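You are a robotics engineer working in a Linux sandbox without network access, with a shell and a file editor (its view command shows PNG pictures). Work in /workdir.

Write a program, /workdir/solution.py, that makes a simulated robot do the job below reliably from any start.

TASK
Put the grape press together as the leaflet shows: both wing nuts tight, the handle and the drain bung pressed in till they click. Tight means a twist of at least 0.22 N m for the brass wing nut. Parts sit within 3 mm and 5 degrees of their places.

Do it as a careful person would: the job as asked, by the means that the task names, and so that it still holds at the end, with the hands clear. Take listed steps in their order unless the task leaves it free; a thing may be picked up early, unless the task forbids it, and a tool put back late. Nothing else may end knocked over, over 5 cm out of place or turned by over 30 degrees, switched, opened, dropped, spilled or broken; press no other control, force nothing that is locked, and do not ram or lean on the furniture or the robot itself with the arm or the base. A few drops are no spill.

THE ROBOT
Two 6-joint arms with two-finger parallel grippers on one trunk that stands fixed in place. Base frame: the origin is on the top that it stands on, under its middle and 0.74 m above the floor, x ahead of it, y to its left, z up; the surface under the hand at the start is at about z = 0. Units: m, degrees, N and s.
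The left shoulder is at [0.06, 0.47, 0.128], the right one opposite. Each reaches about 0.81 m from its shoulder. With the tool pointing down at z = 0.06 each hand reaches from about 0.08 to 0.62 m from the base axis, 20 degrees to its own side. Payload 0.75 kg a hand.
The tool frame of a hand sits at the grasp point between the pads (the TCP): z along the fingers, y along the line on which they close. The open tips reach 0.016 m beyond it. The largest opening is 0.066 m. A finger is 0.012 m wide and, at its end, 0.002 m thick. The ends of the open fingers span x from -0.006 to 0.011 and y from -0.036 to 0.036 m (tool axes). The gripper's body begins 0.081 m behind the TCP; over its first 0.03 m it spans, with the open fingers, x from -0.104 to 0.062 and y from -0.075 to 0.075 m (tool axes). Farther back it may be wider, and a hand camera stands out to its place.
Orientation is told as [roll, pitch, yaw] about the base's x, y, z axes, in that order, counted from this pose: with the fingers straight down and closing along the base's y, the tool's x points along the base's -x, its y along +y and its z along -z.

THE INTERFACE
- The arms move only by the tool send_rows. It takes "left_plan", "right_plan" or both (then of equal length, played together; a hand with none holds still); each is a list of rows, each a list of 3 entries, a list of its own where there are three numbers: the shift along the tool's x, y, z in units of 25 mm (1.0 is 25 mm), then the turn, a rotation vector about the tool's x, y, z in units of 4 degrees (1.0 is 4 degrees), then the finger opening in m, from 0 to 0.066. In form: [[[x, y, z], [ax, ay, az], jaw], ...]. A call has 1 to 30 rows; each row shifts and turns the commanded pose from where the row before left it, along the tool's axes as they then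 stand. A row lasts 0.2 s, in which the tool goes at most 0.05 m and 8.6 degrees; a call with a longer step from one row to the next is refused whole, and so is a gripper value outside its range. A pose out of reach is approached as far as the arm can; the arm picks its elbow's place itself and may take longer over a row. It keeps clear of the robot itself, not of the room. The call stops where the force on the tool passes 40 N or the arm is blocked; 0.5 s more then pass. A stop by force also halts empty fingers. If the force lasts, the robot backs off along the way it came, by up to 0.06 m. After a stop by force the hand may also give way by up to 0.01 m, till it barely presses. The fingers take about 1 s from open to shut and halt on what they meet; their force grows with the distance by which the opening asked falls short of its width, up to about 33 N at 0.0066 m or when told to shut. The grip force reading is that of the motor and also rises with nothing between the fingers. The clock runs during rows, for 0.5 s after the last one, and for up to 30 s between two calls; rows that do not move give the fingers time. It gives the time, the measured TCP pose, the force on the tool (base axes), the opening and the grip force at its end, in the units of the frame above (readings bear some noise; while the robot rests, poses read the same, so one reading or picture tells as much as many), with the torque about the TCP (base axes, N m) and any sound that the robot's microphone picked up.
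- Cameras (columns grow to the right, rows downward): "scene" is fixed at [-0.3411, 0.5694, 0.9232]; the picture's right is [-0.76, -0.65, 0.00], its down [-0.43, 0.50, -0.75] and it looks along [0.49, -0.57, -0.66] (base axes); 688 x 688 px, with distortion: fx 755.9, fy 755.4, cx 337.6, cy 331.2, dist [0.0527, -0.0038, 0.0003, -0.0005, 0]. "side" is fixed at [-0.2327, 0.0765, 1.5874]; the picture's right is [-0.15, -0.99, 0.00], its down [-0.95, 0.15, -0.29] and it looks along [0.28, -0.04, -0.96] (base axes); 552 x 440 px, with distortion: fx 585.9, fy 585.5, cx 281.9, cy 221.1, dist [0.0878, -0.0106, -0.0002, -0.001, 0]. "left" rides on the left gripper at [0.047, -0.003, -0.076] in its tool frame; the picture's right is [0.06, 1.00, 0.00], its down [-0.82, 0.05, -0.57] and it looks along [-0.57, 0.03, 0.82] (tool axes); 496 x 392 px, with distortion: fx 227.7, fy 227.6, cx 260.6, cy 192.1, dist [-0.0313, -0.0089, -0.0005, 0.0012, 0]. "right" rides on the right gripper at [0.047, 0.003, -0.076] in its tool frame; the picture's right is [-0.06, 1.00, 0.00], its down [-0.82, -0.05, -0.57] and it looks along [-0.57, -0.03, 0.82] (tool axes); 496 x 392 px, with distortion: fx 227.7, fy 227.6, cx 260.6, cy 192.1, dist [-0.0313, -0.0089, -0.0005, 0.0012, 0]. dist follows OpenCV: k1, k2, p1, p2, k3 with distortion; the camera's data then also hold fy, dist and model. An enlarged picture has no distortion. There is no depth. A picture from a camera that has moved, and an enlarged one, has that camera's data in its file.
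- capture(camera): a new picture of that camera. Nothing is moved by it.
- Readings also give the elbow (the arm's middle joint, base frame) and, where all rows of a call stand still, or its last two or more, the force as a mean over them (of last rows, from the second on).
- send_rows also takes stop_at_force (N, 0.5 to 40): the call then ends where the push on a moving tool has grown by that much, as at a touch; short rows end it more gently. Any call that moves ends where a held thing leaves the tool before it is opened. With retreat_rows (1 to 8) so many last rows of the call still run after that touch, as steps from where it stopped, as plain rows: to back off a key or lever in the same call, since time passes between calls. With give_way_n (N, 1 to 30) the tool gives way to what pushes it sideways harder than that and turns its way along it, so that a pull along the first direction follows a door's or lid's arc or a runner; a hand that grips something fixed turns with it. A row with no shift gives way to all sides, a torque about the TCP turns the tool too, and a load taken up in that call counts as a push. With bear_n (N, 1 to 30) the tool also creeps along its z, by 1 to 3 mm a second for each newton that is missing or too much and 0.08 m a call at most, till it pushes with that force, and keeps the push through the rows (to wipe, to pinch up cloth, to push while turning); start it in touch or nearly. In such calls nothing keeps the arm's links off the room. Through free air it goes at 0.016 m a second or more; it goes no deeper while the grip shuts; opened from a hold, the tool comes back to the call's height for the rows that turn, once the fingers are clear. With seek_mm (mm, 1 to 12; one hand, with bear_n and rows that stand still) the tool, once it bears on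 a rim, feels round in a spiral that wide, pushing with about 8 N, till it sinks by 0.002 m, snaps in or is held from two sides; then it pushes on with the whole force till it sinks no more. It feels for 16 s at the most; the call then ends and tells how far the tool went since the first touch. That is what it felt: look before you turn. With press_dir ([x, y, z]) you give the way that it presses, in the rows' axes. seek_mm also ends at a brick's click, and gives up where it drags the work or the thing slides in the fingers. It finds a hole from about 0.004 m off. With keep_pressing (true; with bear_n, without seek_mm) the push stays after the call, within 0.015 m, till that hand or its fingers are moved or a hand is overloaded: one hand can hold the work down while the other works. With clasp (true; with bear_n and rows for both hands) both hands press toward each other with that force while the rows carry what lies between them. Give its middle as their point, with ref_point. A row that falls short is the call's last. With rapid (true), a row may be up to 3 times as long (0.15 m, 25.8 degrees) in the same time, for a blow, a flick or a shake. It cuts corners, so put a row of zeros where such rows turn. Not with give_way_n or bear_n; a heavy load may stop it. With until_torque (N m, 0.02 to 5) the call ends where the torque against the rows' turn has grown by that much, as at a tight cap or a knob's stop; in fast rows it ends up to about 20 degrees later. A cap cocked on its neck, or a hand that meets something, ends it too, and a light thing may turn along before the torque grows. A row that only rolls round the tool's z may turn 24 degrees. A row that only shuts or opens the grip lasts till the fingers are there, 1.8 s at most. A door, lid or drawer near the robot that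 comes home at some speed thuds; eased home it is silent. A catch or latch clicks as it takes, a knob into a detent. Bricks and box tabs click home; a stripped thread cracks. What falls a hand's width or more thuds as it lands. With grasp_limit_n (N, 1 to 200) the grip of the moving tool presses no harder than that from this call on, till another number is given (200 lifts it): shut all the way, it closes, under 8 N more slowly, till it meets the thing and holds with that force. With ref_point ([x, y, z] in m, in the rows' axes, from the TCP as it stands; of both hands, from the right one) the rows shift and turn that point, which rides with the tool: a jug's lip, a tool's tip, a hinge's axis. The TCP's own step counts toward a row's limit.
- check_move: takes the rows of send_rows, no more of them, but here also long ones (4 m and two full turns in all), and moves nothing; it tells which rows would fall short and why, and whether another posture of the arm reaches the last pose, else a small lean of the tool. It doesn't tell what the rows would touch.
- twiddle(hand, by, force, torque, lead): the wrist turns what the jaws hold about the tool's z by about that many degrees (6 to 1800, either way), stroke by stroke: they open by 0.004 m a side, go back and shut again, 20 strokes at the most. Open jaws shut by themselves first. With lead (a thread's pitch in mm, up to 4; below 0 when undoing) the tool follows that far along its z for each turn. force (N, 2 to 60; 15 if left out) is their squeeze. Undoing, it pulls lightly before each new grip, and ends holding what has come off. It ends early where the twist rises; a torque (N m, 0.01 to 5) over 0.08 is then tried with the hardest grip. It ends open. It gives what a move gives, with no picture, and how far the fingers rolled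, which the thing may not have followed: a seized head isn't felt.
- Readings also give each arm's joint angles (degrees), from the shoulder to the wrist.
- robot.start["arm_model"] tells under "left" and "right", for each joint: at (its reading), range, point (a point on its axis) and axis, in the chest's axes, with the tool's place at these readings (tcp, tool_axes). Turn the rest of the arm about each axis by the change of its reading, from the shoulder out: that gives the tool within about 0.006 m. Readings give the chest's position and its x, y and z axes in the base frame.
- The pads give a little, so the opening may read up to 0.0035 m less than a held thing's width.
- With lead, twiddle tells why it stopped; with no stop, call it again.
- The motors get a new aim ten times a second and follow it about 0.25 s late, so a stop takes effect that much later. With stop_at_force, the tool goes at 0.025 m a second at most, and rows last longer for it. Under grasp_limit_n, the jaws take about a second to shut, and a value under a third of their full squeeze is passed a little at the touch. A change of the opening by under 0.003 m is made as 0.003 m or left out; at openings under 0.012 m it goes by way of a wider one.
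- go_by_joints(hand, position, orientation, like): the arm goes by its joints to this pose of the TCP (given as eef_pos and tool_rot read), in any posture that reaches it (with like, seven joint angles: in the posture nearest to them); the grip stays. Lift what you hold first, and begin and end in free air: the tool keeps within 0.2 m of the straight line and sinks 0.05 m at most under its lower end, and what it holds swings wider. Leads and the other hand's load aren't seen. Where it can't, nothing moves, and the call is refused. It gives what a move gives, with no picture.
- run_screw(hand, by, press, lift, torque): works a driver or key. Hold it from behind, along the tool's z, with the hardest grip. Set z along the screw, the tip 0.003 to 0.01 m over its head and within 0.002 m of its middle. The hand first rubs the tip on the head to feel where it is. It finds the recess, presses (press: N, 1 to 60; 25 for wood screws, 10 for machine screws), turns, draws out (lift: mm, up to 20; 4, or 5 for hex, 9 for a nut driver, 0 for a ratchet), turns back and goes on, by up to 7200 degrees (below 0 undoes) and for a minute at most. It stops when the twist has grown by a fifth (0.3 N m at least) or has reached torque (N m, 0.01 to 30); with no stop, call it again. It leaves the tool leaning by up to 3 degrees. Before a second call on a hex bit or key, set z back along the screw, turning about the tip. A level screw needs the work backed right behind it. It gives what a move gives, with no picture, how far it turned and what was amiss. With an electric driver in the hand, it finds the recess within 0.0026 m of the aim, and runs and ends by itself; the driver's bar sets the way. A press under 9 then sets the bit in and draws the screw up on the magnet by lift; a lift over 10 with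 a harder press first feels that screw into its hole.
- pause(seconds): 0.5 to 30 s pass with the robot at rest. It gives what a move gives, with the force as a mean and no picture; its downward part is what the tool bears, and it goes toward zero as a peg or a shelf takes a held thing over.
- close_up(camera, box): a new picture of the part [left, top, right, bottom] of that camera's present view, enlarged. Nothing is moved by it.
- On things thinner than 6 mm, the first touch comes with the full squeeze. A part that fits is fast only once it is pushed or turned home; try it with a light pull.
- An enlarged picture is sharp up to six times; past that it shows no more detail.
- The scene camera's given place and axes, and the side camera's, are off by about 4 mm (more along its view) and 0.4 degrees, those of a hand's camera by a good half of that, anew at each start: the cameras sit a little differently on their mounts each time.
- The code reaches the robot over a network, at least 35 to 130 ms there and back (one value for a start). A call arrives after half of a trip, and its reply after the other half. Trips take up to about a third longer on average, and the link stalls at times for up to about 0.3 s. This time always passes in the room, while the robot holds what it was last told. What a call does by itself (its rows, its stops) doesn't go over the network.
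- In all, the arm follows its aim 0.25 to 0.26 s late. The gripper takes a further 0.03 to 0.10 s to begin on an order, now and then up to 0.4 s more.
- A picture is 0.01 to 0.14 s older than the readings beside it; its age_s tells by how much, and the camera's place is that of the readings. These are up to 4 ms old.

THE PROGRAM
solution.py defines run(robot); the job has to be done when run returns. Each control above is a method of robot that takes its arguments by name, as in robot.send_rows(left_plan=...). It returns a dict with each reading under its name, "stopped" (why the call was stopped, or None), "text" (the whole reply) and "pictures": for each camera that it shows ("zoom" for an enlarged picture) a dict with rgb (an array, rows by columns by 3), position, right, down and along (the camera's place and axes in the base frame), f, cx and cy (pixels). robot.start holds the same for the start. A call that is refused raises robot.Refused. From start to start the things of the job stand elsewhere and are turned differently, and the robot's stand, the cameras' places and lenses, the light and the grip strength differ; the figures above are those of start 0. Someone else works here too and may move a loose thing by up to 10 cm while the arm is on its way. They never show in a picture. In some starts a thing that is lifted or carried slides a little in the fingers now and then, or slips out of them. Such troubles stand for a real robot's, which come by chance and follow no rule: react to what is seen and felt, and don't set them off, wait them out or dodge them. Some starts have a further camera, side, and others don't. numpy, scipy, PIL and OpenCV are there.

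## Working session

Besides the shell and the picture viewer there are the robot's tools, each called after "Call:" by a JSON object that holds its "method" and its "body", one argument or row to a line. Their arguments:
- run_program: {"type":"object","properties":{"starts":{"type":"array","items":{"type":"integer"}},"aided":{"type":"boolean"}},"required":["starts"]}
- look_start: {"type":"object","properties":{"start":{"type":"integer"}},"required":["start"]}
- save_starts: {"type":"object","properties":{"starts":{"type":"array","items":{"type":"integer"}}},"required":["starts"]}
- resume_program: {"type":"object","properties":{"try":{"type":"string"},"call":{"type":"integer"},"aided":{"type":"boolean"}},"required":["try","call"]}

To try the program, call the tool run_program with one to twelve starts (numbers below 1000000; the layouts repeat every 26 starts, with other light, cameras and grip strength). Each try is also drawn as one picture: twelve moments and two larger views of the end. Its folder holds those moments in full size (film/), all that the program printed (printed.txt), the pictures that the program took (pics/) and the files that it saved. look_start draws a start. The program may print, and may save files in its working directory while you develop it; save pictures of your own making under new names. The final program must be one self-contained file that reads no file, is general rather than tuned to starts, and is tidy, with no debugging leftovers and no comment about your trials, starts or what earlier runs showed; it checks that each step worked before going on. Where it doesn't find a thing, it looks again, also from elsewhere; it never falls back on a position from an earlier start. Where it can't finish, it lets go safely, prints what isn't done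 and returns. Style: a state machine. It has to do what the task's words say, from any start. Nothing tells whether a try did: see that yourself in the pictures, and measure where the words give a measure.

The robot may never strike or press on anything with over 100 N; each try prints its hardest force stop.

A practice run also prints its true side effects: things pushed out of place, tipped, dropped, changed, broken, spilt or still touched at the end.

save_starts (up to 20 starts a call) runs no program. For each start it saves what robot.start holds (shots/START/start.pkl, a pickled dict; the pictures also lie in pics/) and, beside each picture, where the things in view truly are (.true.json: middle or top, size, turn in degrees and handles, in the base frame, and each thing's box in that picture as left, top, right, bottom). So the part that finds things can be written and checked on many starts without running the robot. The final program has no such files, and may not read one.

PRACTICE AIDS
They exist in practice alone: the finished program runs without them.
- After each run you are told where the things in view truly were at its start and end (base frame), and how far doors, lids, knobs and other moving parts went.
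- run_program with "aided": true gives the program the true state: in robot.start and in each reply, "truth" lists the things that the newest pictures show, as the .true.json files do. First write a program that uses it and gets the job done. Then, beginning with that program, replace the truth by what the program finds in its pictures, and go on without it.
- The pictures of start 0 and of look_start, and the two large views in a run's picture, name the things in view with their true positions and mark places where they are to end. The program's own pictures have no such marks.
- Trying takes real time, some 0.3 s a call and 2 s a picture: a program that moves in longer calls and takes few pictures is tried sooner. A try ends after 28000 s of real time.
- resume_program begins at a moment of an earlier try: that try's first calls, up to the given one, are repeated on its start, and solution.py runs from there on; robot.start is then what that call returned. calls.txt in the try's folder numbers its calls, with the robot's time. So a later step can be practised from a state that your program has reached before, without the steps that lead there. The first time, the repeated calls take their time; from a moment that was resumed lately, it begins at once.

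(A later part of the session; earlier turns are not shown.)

```bash
cd /workdir && cat src/g_find.py src/h_cell.py
```

```text
# ---------------------------------------------------------------- finding things on the bench

CELL = 0.004
BENCH = np.array([(-0.075, -0.76), (0.66, 0.76)])


def seen_from_above(mesh, rest):
    """A mesh at rest as small masks, one for each material and height: +1 on it, -0.7 around it."""
    tri = place(rest, mesh.corners)[mesh.faces]
    reach = math.ceil(np.hypot(tri[..., 0], tri[..., 1]).max() / CELL) + 4
    x, y = (np.mgrid[-reach:reach + 1, -reach:reach + 1] + 0.01) * CELL
    top, material = np.full(x.shape, -1.0), np.zeros(x.shape, int)
    for corners, made_of in zip(tri, mesh.material):
        a, b, c = corners
        area = (b[0] - a[0]) * (c[1] - a[1]) - (b[1] - a[1]) * (c[0] - a[0])
        if area > 1e-9:
            w = [((u[0] - x) * (v[1] - y) - (u[1] - y) * (v[0] - x)) / area for u, v in ((b, c), (c, a), (a, b))]
            z = w[0] * a[2] + w[1] * b[2] + w[2] * c[2]
            hit = (np.minimum.reduce(w) >= 0) & (z > top)
            top[hit], material[hit] = z[hit], made_of
    away, nearest = distance_transform_edt(top < 0, return_indices=True)
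    storey = max(0.012, top.max() / 8)
    level, material = np.round(top / storey)[tuple(nearest)], material[tuple(nearest)]
    inside, around = (away == 0) & (material != STEEL), (away > 1.5) & (away < 3.2)
    weight = inside / inside.sum() - 0.7 * around / around.sum()
    groups = {(m, h) for m, h in zip(material[inside].tolist(), level[inside].tolist())}
    return [(m, h * storey, np.float32(weight * ((material == m) & (level == h)))) for m, h in sorted(groups)]


class Survey:
    """Colour maps of a part of the bench, put together from several views, and the things that they show."""

    def __init__(self, views, area=BENCH):
        low, high = np.maximum(area[0], BENCH[0]), np.minimum(area[1], BENCH[1])
        self.grid = np.stack(np.meshgrid(*map(np.arange, low, high, (CELL, CELL)), indexing="ij"), -1)
        self.views = views
        self.masks = [np.ones(view.picture.size[::-1], np.float32) for view in views]

    def explain(self, mesh, T):
        """Leaves the pixels of a known thing out of the maps."""
        for view, mask in zip(self.views, self.masks):
            tri = triangles_in_view([(mesh, view.to_camera @ T)])
            tri = tri[(tri[..., 2] > 0.02).all(1)]
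            shape = np.zeros(mask.shape, np.uint8)
            for corners in np.round(view.picture.pixels(tri)).astype(np.int32):
                cv2.fillConvexPoly(shape, corners, 1)
            reach = 1 + 2 * math.ceil(min(2 * MM * view.scale(T[:3, 3]), 12))
            mask[cv2.dilate(shape, np.ones((reach, reach))) > 0] = 0

    def layer(self, material, z):
        points = np.concatenate([self.grid, np.full(self.grid.shape[:2] + (1,), z)], 2)
        total, count = 0.0, 0.02
        for view, mask in zip(self.views, self.masks):
            uv, weight = view.sight(points)
            fresh = cv2.remap(mask, uv, None, cv2.INTER_NEAREST)
            total = total + weight * fresh * cv2.remap(view.picture.likeness(material), uv, None, cv2.INTER_LINEAR)
            count = count + weight * (0.1 + 0.9 * fresh)
        return np.float32(total / count)

    def places(self, kind, rest, count):
        """The best few (score, pose) pairs for a kind of thing in one of its resting poses."""
        period = 2 * math.pi / max(1, kind.turns if rest[2, 2] > 0.9 else 1)
        steps = 1 if rest[2, 2] > 0.9 and not kind.turns else math.ceil(period * max(kind.radius, 0.02) / 0.012)
        yaws = np.arange(-24, 25, 4) * DEG if kind is LEAFLET else np.arange(steps) * period / steps
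        masks, scores = [(self.layer(material, z), mask) for material, z, mask in seen_from_above(kind.mesh, rest)], []
        size = len(masks[0][1])
        for yaw in yaws:
            M = cv2.getRotationMatrix2D(((size - 1) / 2,) * 2, yaw / DEG, 1)
            scores.append(sum(cv2.filter2D(layer, -1, cv2.warpAffine(mask, M, (size, size)),
                                           borderType=cv2.BORDER_REPLICATE) for layer, mask in masks))
        best, which, found = np.max(scores, 0), np.argmax(scores, 0), []
        for _ in range(count):
            cell = np.unravel_index(np.argmax(best), best.shape)
            found.append((float(best[cell]), flat_pose(*self.grid[cell], yaws[which[cell]]) @ rest))
            best[np.linalg.norm(self.grid - self.grid[cell], axis=2) < max(0.025, 0.6 * kind.radius)] = -1
        return found

    def check(self, kind, T, looks=3):
        """Fits the edges of a thing in the views that show it best; gives the share found and the pose."""
        points = place(T, kind.balls[None, ::3, :3])
        weights = [view.sight(points)[1].mean() for view in self.views]
        views = [self.views[k] for k in np.argsort(weights)[::-1][:looks] if weights[k] > 0]
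        doubt = max(4, 40 * kind.radius)
        cov = about(spread((doubt, doubt, 0.5), (0.3, 0.3, max(2, 0.3 / kind.radius))), T[:3, 3] - place(T, kind.centre))
        starts = [T] if T[2, 2] > 0.9 else [T, spun(T, place(T, kind.centre), math.pi)]
        results = [(0.0, T)]
        for start in starts if views else ():
            fits = [find_pose(kind.mesh, start, cov, [view], 1, 400) for view in views]
            shares = np.array([fit.share * min(1.0, fit.count / 25) for fit in fits])
            nudge = shares ** 3 @ [offset(start, fit.T) for fit in fits] / max((shares ** 3).sum(), 1e-9)
            results.append((float(shares.mean()), nudged(start, nudge)))
        return max(results, key=lambda result: result[0])

    def find(self, kind, tries=5):
        """The likeliest place of a thing, as a score from 0 to 1 and a pose."""
        seeds = sorted((seed for rest in kind.rests for seed in self.places(kind, rest, tries)), key=lambda seed: -seed[0])
        found = [(0.0, None)]
        for score, T in seeds[:tries]:
            if score > max(0.2, 0.7 * seeds[0][0]):
                share, T = self.check(kind, T)
                found.append((math.sqrt(score * share), T))
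        return max(found, key=lambda pair: pair[0])


# ---------------------------------------------------------------- calibration

class Calibration:
    """Joint offsets and camera mounts of both arms and the base's pose, from sightings of the base."""

    ARM_SPREAD = np.r_[np.array([1.0, 0.7, 0.7, 2.5, 1.5, 2.5]) * DEG, [2 * MM] * 3, [0.25 * DEG] * 3]

    def __init__(self, arms, base):
        self.arms, self.first, self.base = arms, base, base
        self.stiffness = np.diag(np.r_[self.ARM_SPREAD, self.ARM_SPREAD, 8 * MM, 8 * MM, 0.5 * MM, 1.5 * DEG] ** -2.0)
        self.x, self.cov = np.zeros(28), np.linalg.inv(self.stiffness)
        self.sightings = []

    def slopes(self, arm, reading):
        """How the base's apparent misplacement changes with the unknowns."""
        q, J = reading + arm.offsets, np.zeros((6, 28))
        axes, first = arm.forward(q)[:3, :3], 12 * self.arms.index(arm)
        J[:, first:first + 6] = arm.jacobian(q, self.base[:3, 3])
        J[:3, first + 6:first + 9] = J[3:, first + 9:first + 12] = axes
        J[:3, first + 9:first + 12] = np.cross(axes.T, self.base[:3, 3] - arm.camera(reading)[:3, 3]).T
        J[[0, 1, 2, 5], [24, 25, 26, 27]] = -1
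        return J

    def doubt(self, arm, reading):
        J = self.slopes(arm, reading)
        return J @ self.cov @ J.T

    def add_fingers(self, arm, pictures):
        """Places a camera on its hand by the fingertips that it sees."""
        views = [View(picture, arm.nominal_mount) for picture in pictures]
        cov = about(spread(2, 0.25), -arm.nominal_mount[:3, 3])
        fit = fit_pose(finger_edges(), np.eye(4), cov, views, widths=(6, 4, 3, 2, 1.5, 1, 0.7, 0.6))
        if fit.share > 0.45:
            self.sightings.append((arm, None, inverse(arm.nominal_mount) @ fit.T, np.linalg.inv(spread(0.35, 0.5))))
            self.solve()

    def add(self, arm, reading, fit):
        seen = inverse(arm.camera(reading)) @ fit.T
        self.sightings.append((arm, reading, seen, np.linalg.inv(fit.cov + spread((0.15, 0.15, 0.4), 0.1))))
        self.solve()

    def misfit(self, arm, reading, seen):
        if reading is not None:
            return self.slopes(arm, reading), offset(self.base, arm.camera(reading) @ seen)
        J, first = np.zeros((6, 28)), 12 * self.arms.index(arm) + 6
        J[:, first:first + 6] = np.eye(6)
        J[:3, first + 3:first + 6] = np.cross(np.eye(3), -arm.mount[:3, 3]).T
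        return J, offset(np.eye(4), arm.mount @ seen)

    def solve(self):
        for round_ in range(5):
            H, g = self.stiffness.copy(), self.stiffness @ self.x
            for arm, reading, seen, weight in self.sightings:
                J, miss = self.misfit(arm, reading, seen)
                weight = weight / (1 + (miss @ weight @ miss / 12 if round_ > 1 else 0))
                H, g = H + J.T @ weight @ J, g + J.T @ weight @ miss
            self.cov = np.linalg.inv(H)
            self.x = self.x - self.cov @ g
            for arm, values in zip(self.arms, self.x[:24].reshape(2, 12)):
                arm.offsets, arm.mount_error = values[:6], values[6:]
            self.base = nudged(self.first, np.r_[self.x[24:27], 0, 0, self.x[27]])


def viewpoints(arm, target, distances, slants=(0, 20, 40), aside=-13 * DEG):
    """Postures from which the hand camera has the target between the open fingers."""
    toward, found = rot_y(aside), []
    for slant in slants:
        for bearing in np.arange(0, 360, 45) if slant else (0,):
            for spin in np.arange(0, 360, 30):
                R = rot_z(bearing * DEG) @ rot_y(slant * DEG) @ rot_z(spin * DEG) @ FINGERS_DOWN
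                for distance in distances:
                    T = pose(target - R[:, 2] * distance, R @ toward.T) @ pose(-arm.mount[:3, 3])
                    found += [q for q in arm.postures(T) if q[4] > 20 * DEG and abs(q[3]) < 80 * DEG and q[2] > 50 * DEG]
    return found


def travel_time(arm, a, b):
    d = offset(arm.forward(a), arm.forward(b))
    return max(norm(d[:3]) / 0.16, np.abs(a - b).max() / (37 * DEG))

# ---------------------------------------------------------------- the work cell

STAND = [tube(54, 0, 90), tube(36, 0, 700)] + [tube(r, 0, z, at=(60, y)) for y in (470, -470)
                                                for r, z in ((106, 22), (78, 90), (62, 180))]
GUARDED = [tube(r, 0, z, at=(60, y)) for y in (470, -470) for r, z in ((125, 60), (110, 180))] + [tube(60, 0, 700)]
UNSEEN = [box(2000, 2000, 0, 195), box(400, 2000, 0, 265, at=(690, 0))]
SURVEY_SPOTS = [(0.2, 0.64), (0.43, 0.56), (0.22, 0.36), (0.44, 0.3), (0.1, 0.16), (0.36, 0.06)]


class Cell:
    """Both arms, their cameras, and what they have seen of the bench."""

    def __init__(self, robot):
        self.robot = robot
        self.arms = [Arm(robot, hand) for hand in HANDS]
        self.fixed_cameras = [name for name in robot.start["pictures"] if name not in HANDS]
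        self.calibration, self.pictures, self.things = None, [], []

    def home(self, arm):
        return np.array([-8 * arm.side, -22, 88, 0, 105, -8 * arm.side]) * DEG

    def view(self, picture, blockers=()):
        arm = picture.arm
        if arm is None:
            return View(picture, picture.camera, blockers)
        tool = arm.forward(picture.reading + arm.offsets)
        return View(picture, tool @ arm.mount, arm.fingers(tool, picture.width) + list(blockers))

    def fixed_photo(self, name):
        return Picture(self.robot.capture(camera=name)["pictures"][name])

    def go_high(self, arm, q):
        path = free_path(arm, arm.q, q, hand_balls(OPEN), STAND + UNSEEN)
        if path is not None:
            arm.follow(path)
        return path is not None

    def high_viewpoints(self, arm, target, distances, **options):
        found = viewpoints(arm, target, distances, **options)
        clear = path_gaps(arm, found, hand_balls(OPEN), STAND + UNSEEN, 0.04)
        return [q for q, gap in zip(found, clear) if gap > 0.03]

    def rise(self):
        for arm in self.arms:
            arm.aim = arm.forward(arm.command(arm.q, 0))
            for top in (0.29, 0.26, 0.23):
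                path = arm.straight(arm.q, raised(arm.tool, max(0.005, top - arm.tool[2, 3])))
                if path is not None:
                    arm.follow(path, learn=False)
                    break
            arm.take_aim()
            arm.read_mount()

    def survey(self, arm, spots):
        for x, y in spots:
            target = np.array([x, y * arm.side, 0])

            def cost(q):
                ray = unit(target - arm.camera(q - arm.offsets)[:3, 3])
                return travel_time(arm, arm.q, q) + 6 * (1 + ray[2])
            for q in sorted(self.high_viewpoints(arm, target, (0.36, 0.42), aside=-22 * DEG), key=cost):
                if self.go_high(arm, q):
                    self.pictures.append(arm.photo())
                    break
        arm.white = np.median([picture.white for picture in self.pictures if picture.arm is arm], 0)

    def find_base(self):
        views = [self.view(picture) for picture in self.pictures]
        fits = []
        for group in [views] + [[view] for view in views]:
            for score, T in Survey(group).places(BASE, np.eye(4), 1):
                if score > 0.35:
                    fits += [(find_pose(BASE.mesh, T, spread((10, 10, 6), (2, 2, 5)), [view]), view) for view in group[:1]]
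        fit, view = max(fits, key=lambda pair: pair[0].share * min(1, pair[0].count / 250)
                        + 0.2 * (pair[1].picture.arm is None))
        self.calibration = Calibration(self.arms, flat_pose(*fit.T[:2, 3], yaw_of(fit.T)))
        for arm in self.arms:
            self.calibration.add_fingers(arm, [picture for picture in self.pictures if picture.arm is arm])
        return fit

    def sight_base(self, picture, blockers=(), least=0.42):
        """Fits the base in a hand camera's picture and, if it shows well, improves the calibration."""
        calibration = self.calibration
        doubt = calibration.doubt(picture.arm, picture.reading)
        wide = np.trace(doubt[:3, :3]) > (5 * MM) ** 2
        fit = find_pose(BASE.mesh, calibration.base, doubt + spread(1.5, 0.5), [self.view(picture, blockers)],
                        tries=4 if wide else 1, samples=5000 if wide else 300)
        good = fit.share > least and fit.count > 150
        if good:
            calibration.add(picture.arm, picture.reading, fit)
        return fit if good else None

    def calibrate(self, arm, wanted=7):
        calibration, seen = self.calibration, 0
        options = self.high_viewpoints(arm, calibration.base[:3, 3] + UP * 0.03, (0.3, 0.34))
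        noise = np.linalg.inv(spread((0.3, 0.3, 0.8), 0.25))

        def worth(q):
            gain = np.linalg.slogdet(np.eye(6) + noise @ calibration.doubt(arm, q - arm.offsets))[1]
            time = travel_time(arm, arm.q, q)
            return (gain if seen else 0) - 0.35 * time - 0.05 * time ** 2
        while options and seen < wanted:
            q = options.pop(int(np.argmax([worth(q) for q in options])))
            if arm.allows(q) and self.go_high(arm, q):
                self.pictures.append(arm.photo())
                seen += self.sight_base(self.pictures[-1]) is not None
        return seen

    def find_things(self):
        survey = Survey([self.view(picture) for picture in self.pictures])
        self.base = Thing(BASE, self.calibration.base)
        self.things = [self.base]
        survey.explain(BASE.mesh, self.base.T)
        for kind in (LEAFLET, FULL_RACK, FULL_RACK, BEAM, FOLLOWER, HOOP, TOP, CRADLE, HANDLE, BLOCK, NUT, NUT, BUNG):
            score, T = survey.find(kind)
            if score > 0.3:
                survey.explain(kind.mesh, T)
                self.things.append(Thing(RACK if kind is FULL_RACK else kind, T))
                if kind is FULL_RACK:
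                    self.things += [Thing(STAVE, T @ pose(np.r_[at, RACK_FLOOR_Z] * MM)) for at in POCKETS]
        self.pictures = []

    def all(self, kind):
        return [thing for thing in self.things if thing.kind is kind]

    def loose(self, kind):
        return [thing for thing in self.all(kind) if thing.seat is None]

    def solids(self, *without):
        return STAND + [solid for thing in self.things if thing not in without for solid in thing.solids()]

    def blockers(self, *without):
        return [(thing.kind.mesh, thing.T) for thing in self.things if thing not in without]
```

```bash
cd /workdir && cat src/i_plan.py hooks.py build.py x_13.py lg mv.py ed.py py
```

```text
# ---------------------------------------------------------------- planning a transfer

BACK_OFF, NUT_BACK_OFF, LIFT, STROKE = 0.04, 0.014, 0.028, 180 * DEG
NEVER = 1e3


class Stop:
    """A place to take or leave a thing: its pose, and the postures backed off from it, at it, and with it lifted."""

    def __init__(self, cost=NEVER, T=None, back=None, at=None, lifted=None):
        self.cost, self.T, self.back, self.at, self.lifted = cost, T, back, at, lifted


def near(solids, point, reach=0.4):
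    return [s for s in solids if np.all(s.low < point + reach) and np.all(s.high > point - reach)]


def reachable_stops(arm, grip, poses, lift, back_off, roll):
    for T in poses:
        tool = T @ grip.T
        for at in arm.postures(tool) if tool[2, 2] < 0.1 else ():
            back = arm.posture_near(tool @ pose(-Z * back_off), at)
            lifted = arm.posture_near(raised(tool, lift), at, 60 * DEG)
            if back is not None and lifted is not None and at[5] + roll < JOINT_MAX[5]:
                cost = max(map(arm.strain, (back, at, lifted)))
                if cost < 5:
                    yield Stop(cost, T, back, at, lifted)


def best_stop(arm, grip, poses, lift, solids, opening, surcharge=0.0, back_off=BACK_OFF, roll=0.0):
    """The easiest stop for a thing at one of the poses among the solids, with some roll of the wrist to spare."""
    best, open_hand, shut_hand = Stop(), hand_balls(opening), hand_balls(grip.width)
    for stop in sorted(reachable_stops(arm, grip, poses, lift, back_off, roll), key=lambda stop: stop.cost):
        if stop.cost >= best.cost:
            break
        tool = stop.T @ grip.T
        sweep = [arm_balls(arm, q, open_hand) for q in np.linspace(stop.at, stop.back, 4)]
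        sweep += [arm_balls(arm, arm.solve(raised(tool, s * lift), stop.at + s * (stop.lifted - stop.at)), shut_hand)
                  for s in np.linspace(0, 1, 2 + int(lift / 0.02))[1:]]
        room = min(gaps(sweep, near(solids, tool[:3, 3]), 0.01, floor=-0.005).min(), gaps(sweep[:1], []).min() * 3)
        stop.cost += (max(0.0, 0.009 - room) / 0.004) ** 2 - 400 * min(0.0, gaps(sweep[:4], GUARDED, floor=-1).min())
        if room > 1.5 * MM and stop.cost < best.cost:
            best = stop
    best.cost += surcharge
    return best


class Transfer:
    """One arm's way to bring a thing from where it is to another stop."""

    def __init__(self, arm, thing, grip, take, leave):
        self.arm, self.thing, self.grip, self.take, self.leave = arm, thing, grip, take, leave
        self.cost, self.rest = grip.cost + take.cost + leave.cost, None
        if self.cost < NEVER:
            self.cost += 0.05 * travel_time(arm, take.lifted, leave.lifted)


def cheapest(options):
    return min(options, key=lambda option: option.cost)


class Planner(Cell):
    """Chooses the arm, the grip and the postures for a transfer."""

    def ways(self, kind):
        return [(arm, grip) for arm in self.arms for grip in kind.grips]

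    def parts_to_come(self, kind):
        """The solids of the parts that will be in the press by the time that a kind of part is wanted."""
        filled = [thing.seat for thing in self.things]
        seats = itertools.takewhile(lambda seat: seat.kind is not kind, SEATS)
        return [solid.moved(self.base.T @ seat.T) for seat in seats if seat not in filled for solid in seat.kind.solids]

    def takes(self, thing, T=None, solids=None):
        """For each arm and grip, the stop that takes a thing."""
        poses = thing.kind.alike(thing.T if T is None else T)
        solids = self.solids(thing) if solids is None else solids
        return [best_stop(arm, grip, poses, LIFT, solids, grip.opening) for arm, grip in self.ways(thing.kind)]

    def leaves(self, seat, solids):
        """For each arm and grip, the stop that leaves a part at its seat."""
        T = raised(self.base.T @ seat.T, seat.slide)
        poses, options = seat.kind.alike(T), {}
        if seat.kind is NUT:
            poses = [T @ flat_pose(0, 0, yaw * DEG) for yaw in range(0, 360, 15)]
            options = dict(back_off=NUT_BACK_OFF, roll=STROKE + 12 * DEG)
        stops = [best_stop(arm, grip, poses, seat.lift, solids, grip.release, grip.fitting, **options)
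                 for arm, grip in self.ways(seat.kind)]
        for stop in stops if seat.kind is NUT else ():
            stop.cost *= 2.5
        return stops

    def transfer(self, thing, takes, leaves):
        return cheapest(Transfer(arm, thing, grip, take, leave)
                        for (arm, grip), take, leave in zip(self.ways(thing.kind), takes, leaves))

    def spots(self, thing, least):
        """Resting poses for a part on free places of the bench, with the room around each."""
        kind, found = thing.kind, []
        solids = self.solids(thing) + [tube(125, 0, 200).moved(self.base.T)]
        yaws = range(0, 360 if kind in (BUNG, HANDLE) else 180 if kind.turns else 1, 45)
        for x, y, yaw in itertools.product(np.arange(0.1, 0.54, 0.03), np.arange(-0.54, 0.55, 0.03), yaws):
            found.append(flat_pose(x, y, yaw * DEG) @ kind.rests[0])
        balls = kind.balls[::max(1, len(kind.balls) // 60)]
        room = np.min([gaps([balls_at(raised(T, z), balls) for T in found], solids, 0.05, -1) for z in (-0.035, 0, 0.035)], 0)
        return [(T, gap) for T, gap in zip(found, room) if gap > least]

    def relay(self, thing, leaves, least=0.02):
        """A transfer to a place on the bench from which one of the stops `leaves` is within reach."""
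        takes, ways, best, least_cost = self.takes(thing), self.ways(thing.kind), None, NEVER
        arms = [cheapest(Transfer(arm, thing, grip, stop, stop) for (arm, grip), stop in zip(ways, stops)).arm
                for stops in (takes, leaves)]
        solids = self.solids(thing) + self.parts_to_come(thing.kind)

        def guess(spot):
            reach = [norm(spot[0][:2, 3] - arm.shoulder[:2]) for arm in arms]
            return max(0.48, *reach) + max(0.0, 0.27 - min(reach)) - 2 * spot[1] + 0.05 * norm(spot[0][:2, 3] - thing.T[:2, 3])
        for index, (T, room) in enumerate(sorted(self.spots(thing, least), key=guess)[:150]):
            stops = downs = self.takes(thing, T, solids)
            if thing.kind.set_down is not thing.kind.rests[0]:
                downs = self.takes(thing, T @ thing.kind.set_down, solids)
            first, second = self.transfer(thing, takes, downs), self.transfer(thing, stops, leaves)
            first.rest = T
            cost = first.cost + second.cost + (0.05 - room) / 0.02
            if cost < least_cost:
                best, least_cost = first, cost
            if least_cost < 1.5 + index / 8:
                break
        return best, least_cost

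    def crowds(self, beam):
        """Whether the loose beam reaches over or close to the press or another part."""
        others = [s for thing in self.things if thing is not beam and thing.kind.grips for s in thing.solids()]
        shadow = [balls_at(raised(beam.T, z), BEAM.balls) for z in (-0.04, 0)]
        return gaps(shadow, others + self.base.solids(), floor=-1).min() < 0.02

    def will_be_shut_in(self, thing):
        """Whether a loose part lies so close to the press that it will be hard to take once the press has grown."""
        coming = self.parts_to_come(thing.kind)
        if thing.checked is thing.T or not coming or norm(thing.T[:2, 3] - self.base.T[:2, 3]) > 0.2 + thing.kind.radius:
            return False
        fixed = self.solids(*[other for other in self.things if other.kind.grips and not other.seat])
        now, later = (cheapest(self.takes(thing, solids=solids)).cost for solids in (fixed, fixed + coming))
        if later < max(2.5, now + 1):
            thing.checked = thing.T
        return thing.checked is not thing.T

    def share_out(self, seats):
        """The transfer for the first of some like seats that leaves easy parts for the others, and that seat's stops."""
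        things, leaves = self.loose(seats[0].kind), []
        solids = self.solids(*things[:len(things) == 1])
        for seat in seats:
            leaves.append(self.leaves(seat, solids))
            solids = solids + [solid.moved(self.base.T @ seat.T) for solid in seat.kind.solids]
        options = [[self.transfer(thing, takes, stops) for stops in leaves]
                   for thing, takes in ((thing, self.takes(thing)) for thing in things)]
        rows, columns = linear_sum_assignment([[min(option.cost, 12) for option in row] for row in options])
        LOG('share', [(options[r][k].arm.hand[0], STAVE.grips.index(options[r][k].grip) if seats[0].kind is STAVE else 0, round(min(options[r][k].cost, 99), 1)) for k, r in sorted(zip(columns, rows))])  #D
        return options[rows[np.argmin(columns)]][0], leaves[0]


def carried_balls(kind, hold, width):
    return np.vstack([hand_balls(width), balls_at(hold, kind.balls)])

# ---- dev hooks
import pickle,time,sys,types,io,os,traceback,glob
np.set_printoptions(precision=2,suppress=True,linewidth=220)
class DEV: f=None; calls=0; t=0; n=0; pics=True; first=0
def f6(v): return '[%s|%s]'%(' '.join('%.1f'%x for x in v[:3]*1e3),' '.join('%.1f'%x for x in v[3:]/DEG))
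def LOG(*a):
    if DEV.f: print('%d %.0f'%(DEV.calls,DEV.t),*[('%.2f'%x if isinstance(x,float) else x) for x in a],file=DEV.f,flush=True)
def raw(p): return dict(rgb=p.rgb,f=p.f[0],fy=p.f[1],cx=p.centre[0],cy=p.centre[1],camera=p.camera,hand=p.arm.hand if p.arm else None,reading=p.reading,width=p.width,white=p.white,**({} if p.dist is None else dict(dist=p.dist)))
def SHOW(tag,view,*placed):
    if not (DEV.f and DEV.pics): return
    pic=view.picture; im=(255*(pic.rgb/255.)**.7).astype(np.uint8).copy()
    for (m,T),col in zip(placed,[(0,255,255),(0,255,0),(255,0,255)]*9):
        o=view.outline(m,T,spacing=4.)
        for u in np.round(view.pixels(T,o.points)).astype(int): cv2.circle(im,(int(u[0]),int(u[1])),0,col,-1)
    os.makedirs('v',exist_ok=True); name='v/%04d_%s'%(DEV.calls,tag.replace(' ','_'))
    cv2.imwrite(name+'.jpg',im[...,::-1],[cv2.IMWRITE_JPEG_QUALITY,92])
    np.savez(name+'.npz',cam=inverse(view.to_camera),Ts=[T for m,T in placed],f=pic.f,c=pic.centre,dist=[] if pic.dist is None else pic.dist,white=pic.white,width=pic.width or 0,
             tool=pic.arm.forward(pic.reading+pic.arm.offsets) if pic.arm else np.eye(4),jpg=cv2.imencode('.jpg',pic.rgb,[cv2.IMWRITE_JPEG_QUALITY,97,cv2.IMWRITE_JPEG_SAMPLING_FACTOR,cv2.IMWRITE_JPEG_SAMPLING_FACTOR_444])[1])
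class Proxy:
    def __init__(self,r): self.r=r; self.start=r.start; self.Refused=r.Refused
    def __getattr__(self,n):
        f=getattr(self.r,n)
        def g(**k):
            DEV.calls+=1; out=f(**k); DEV.t=out.get('t',DEV.t)
            txt=out.get('text','')
            snd=[l for l in txt.split('\n') if 'sound' in l.lower() or 'microphone' in l.lower() or 'heard' in l.lower()]
            if out.get('stopped') or snd or n in('twiddle',): LOG('!!',n,out.get('stopped'),snd, txt[:400].replace('\n',' / ') if n=='twiddle' else '')
            return out
        return g
def _kinds(): return {n:v for n,v in globals().items() if isinstance(v,Kind)}
def SAVE(obj,tag):
    if not DEV.f: return
    K={id(v):('k',n) for n,v in _kinds().items()}
    for n,v in _kinds().items():
        K[id(v.mesh)]=('m',n)
        for i,g in enumerate(v.grips): K[id(g)]=('g',n,i)
    for i,v in enumerate(SEATS): K[id(v)]=('s',i)
    class P(pickle.Pickler):
        def persistent_id(s,o):
            if isinstance(o,Proxy): return ('r',0)
            if isinstance(o,type) and globals().get(o.__name__) is o and o.__module__==Kind.__module__: return ('c',o.__name__)
            return K.get(id(o))
    os.makedirs('s',exist_ok=True)
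    f=os.path.abspath('s/%04d_%s.pkl'%(DEV.calls,tag.replace(' ','_')))
    P(open(f,'wb')).dump(obj); r=max((a.reply for a in obj.arms),key=lambda r:r['t'])
    open('states.txt','a').write('%s %.2f %.4f\n'%(os.path.basename(f),r['t'],r['left_eef_pos'][0]+r['right_eef_pos'][1]))
def RESTORE(path,robot):
    class U(pickle.Unpickler):
        def persistent_load(s,p): return robot if p[0]=='r' else SEATS[p[1]] if p[0]=='s' else globals()[p[1]].grips[p[2]] if p[0]=='g' else globals()[p[1]].mesh if p[0]=='m' else globals()[p[1]]
    DEV.calls=int(os.path.basename(path)[:4])
    return U(open(path,'rb')).load()
def begin(robot):
    DEV.f=open('log.txt','w'); cv2.setNumThreads(1); return Proxy(robot)
def RESUME(robot):
    """the saved state whose time is nearest to robot.start's"""
    t=robot.start['t']; best=None
    for d0,l in [(os.path.dirname(p),l) for p in sorted(glob.glob('/workdir/runs/*/states.txt')) for l in open(p)]:
        f,tt,w=l.split(); f=d0+'/s/'+f
        d=abs(float(tt)-t)+100*abs(float(w)-robot.start['left_eef_pos'][0]-robot.start['right_eef_pos'][1])
        if os.path.exists(f) and (best is None or d<=best[0]): best=(d,f)
    LOG('resume',best); c=RESTORE(best[1],robot)
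    for a in c.arms: a.robot=robot
    return c
import glob,sys,re
def text(): return ''.join(open(f).read() for f in sorted(glob.glob('/workdir/src/*.py')))
if __name__=='__main__':
    t=text(); hooks=open('/workdir/hooks.py').read()
    open('/workdir/core.py','w').write(t+hooks)
    if len(sys.argv)>1:
        if sys.argv[1]=='final': out=''.join(l for l in t.splitlines(True) if not l.rstrip().endswith('#D'))
        else: out=t+hooks+open(sys.argv[1]).read()
        open('/workdir/solution.py','w').write(out)

def run(robot):
    robot=begin(robot); c=Job(robot); SEATS[:]=[BEAM_SEAT,HANDLE_SEAT,BUNG_SEAT] if 0 else [BUNG_SEAT,BEAM_SEAT]+NUT_SEATS+[HANDLE_SEAT]
    try:
        while c.state!='done': c.state=getattr(c,c.state)()
    except Exception: LOG(traceback.format_exc())
#!/bin/bash
grep -v '^  ' /workdir/runs/$1/log.txt | sed -e 's/ sd \[[^]]*\]//' | cut -c1-${2:-110}
import sys,glob,cv2,numpy as np
from tools_m import montage
# mv.py run cols size pattern...
run=sys.argv[1]; cols=int(sys.argv[2]); size=int(sys.argv[3]); fs=[]
for p in sys.argv[4:]: fs+=sorted(glob.glob(f'/workdir/runs/{run}/v/{p}*.jpg'))
ims=[]
for f in fs:
    im=cv2.imread(f)[...,::-1]; k=size/im.shape[1]; im=cv2.resize(im,None,fx=k,fy=k,interpolation=cv2.INTER_AREA if k<1 else cv2.INTER_CUBIC).copy()
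    cv2.putText(im,f.split('/')[-3][:3]+'.'+f.split('/')[-3][9:]+' '+f.split('/')[-1][:-4],(3,12),0,.42,(0,0,255),1); ims.append(im)
montage(ims,cols,'/workdir/tmp/a.png'); print(len(ims))
def sub(p,a,b,n=1):
    p='/workdir/'+p; s=open(p).read(); assert a in s,(p,a); open(p,'w').write(s.replace(a,b) if n==0 else s.replace(a,b,n))
def between(p,a,b,new):
    """replace from the start of a up to the start of b (b=None: end of file)"""
    p='/workdir/'+p; s=open(p).read(); i=s.index(a); j=len(s) if b is None else s.index(b,i+1); open(p,'w').write(s[:i]+new+s[j:])
#!/bin/bash
cd /workdir; PYTHONPATH=/workdir:$PYTHONPATH exec python3 "$@"
```

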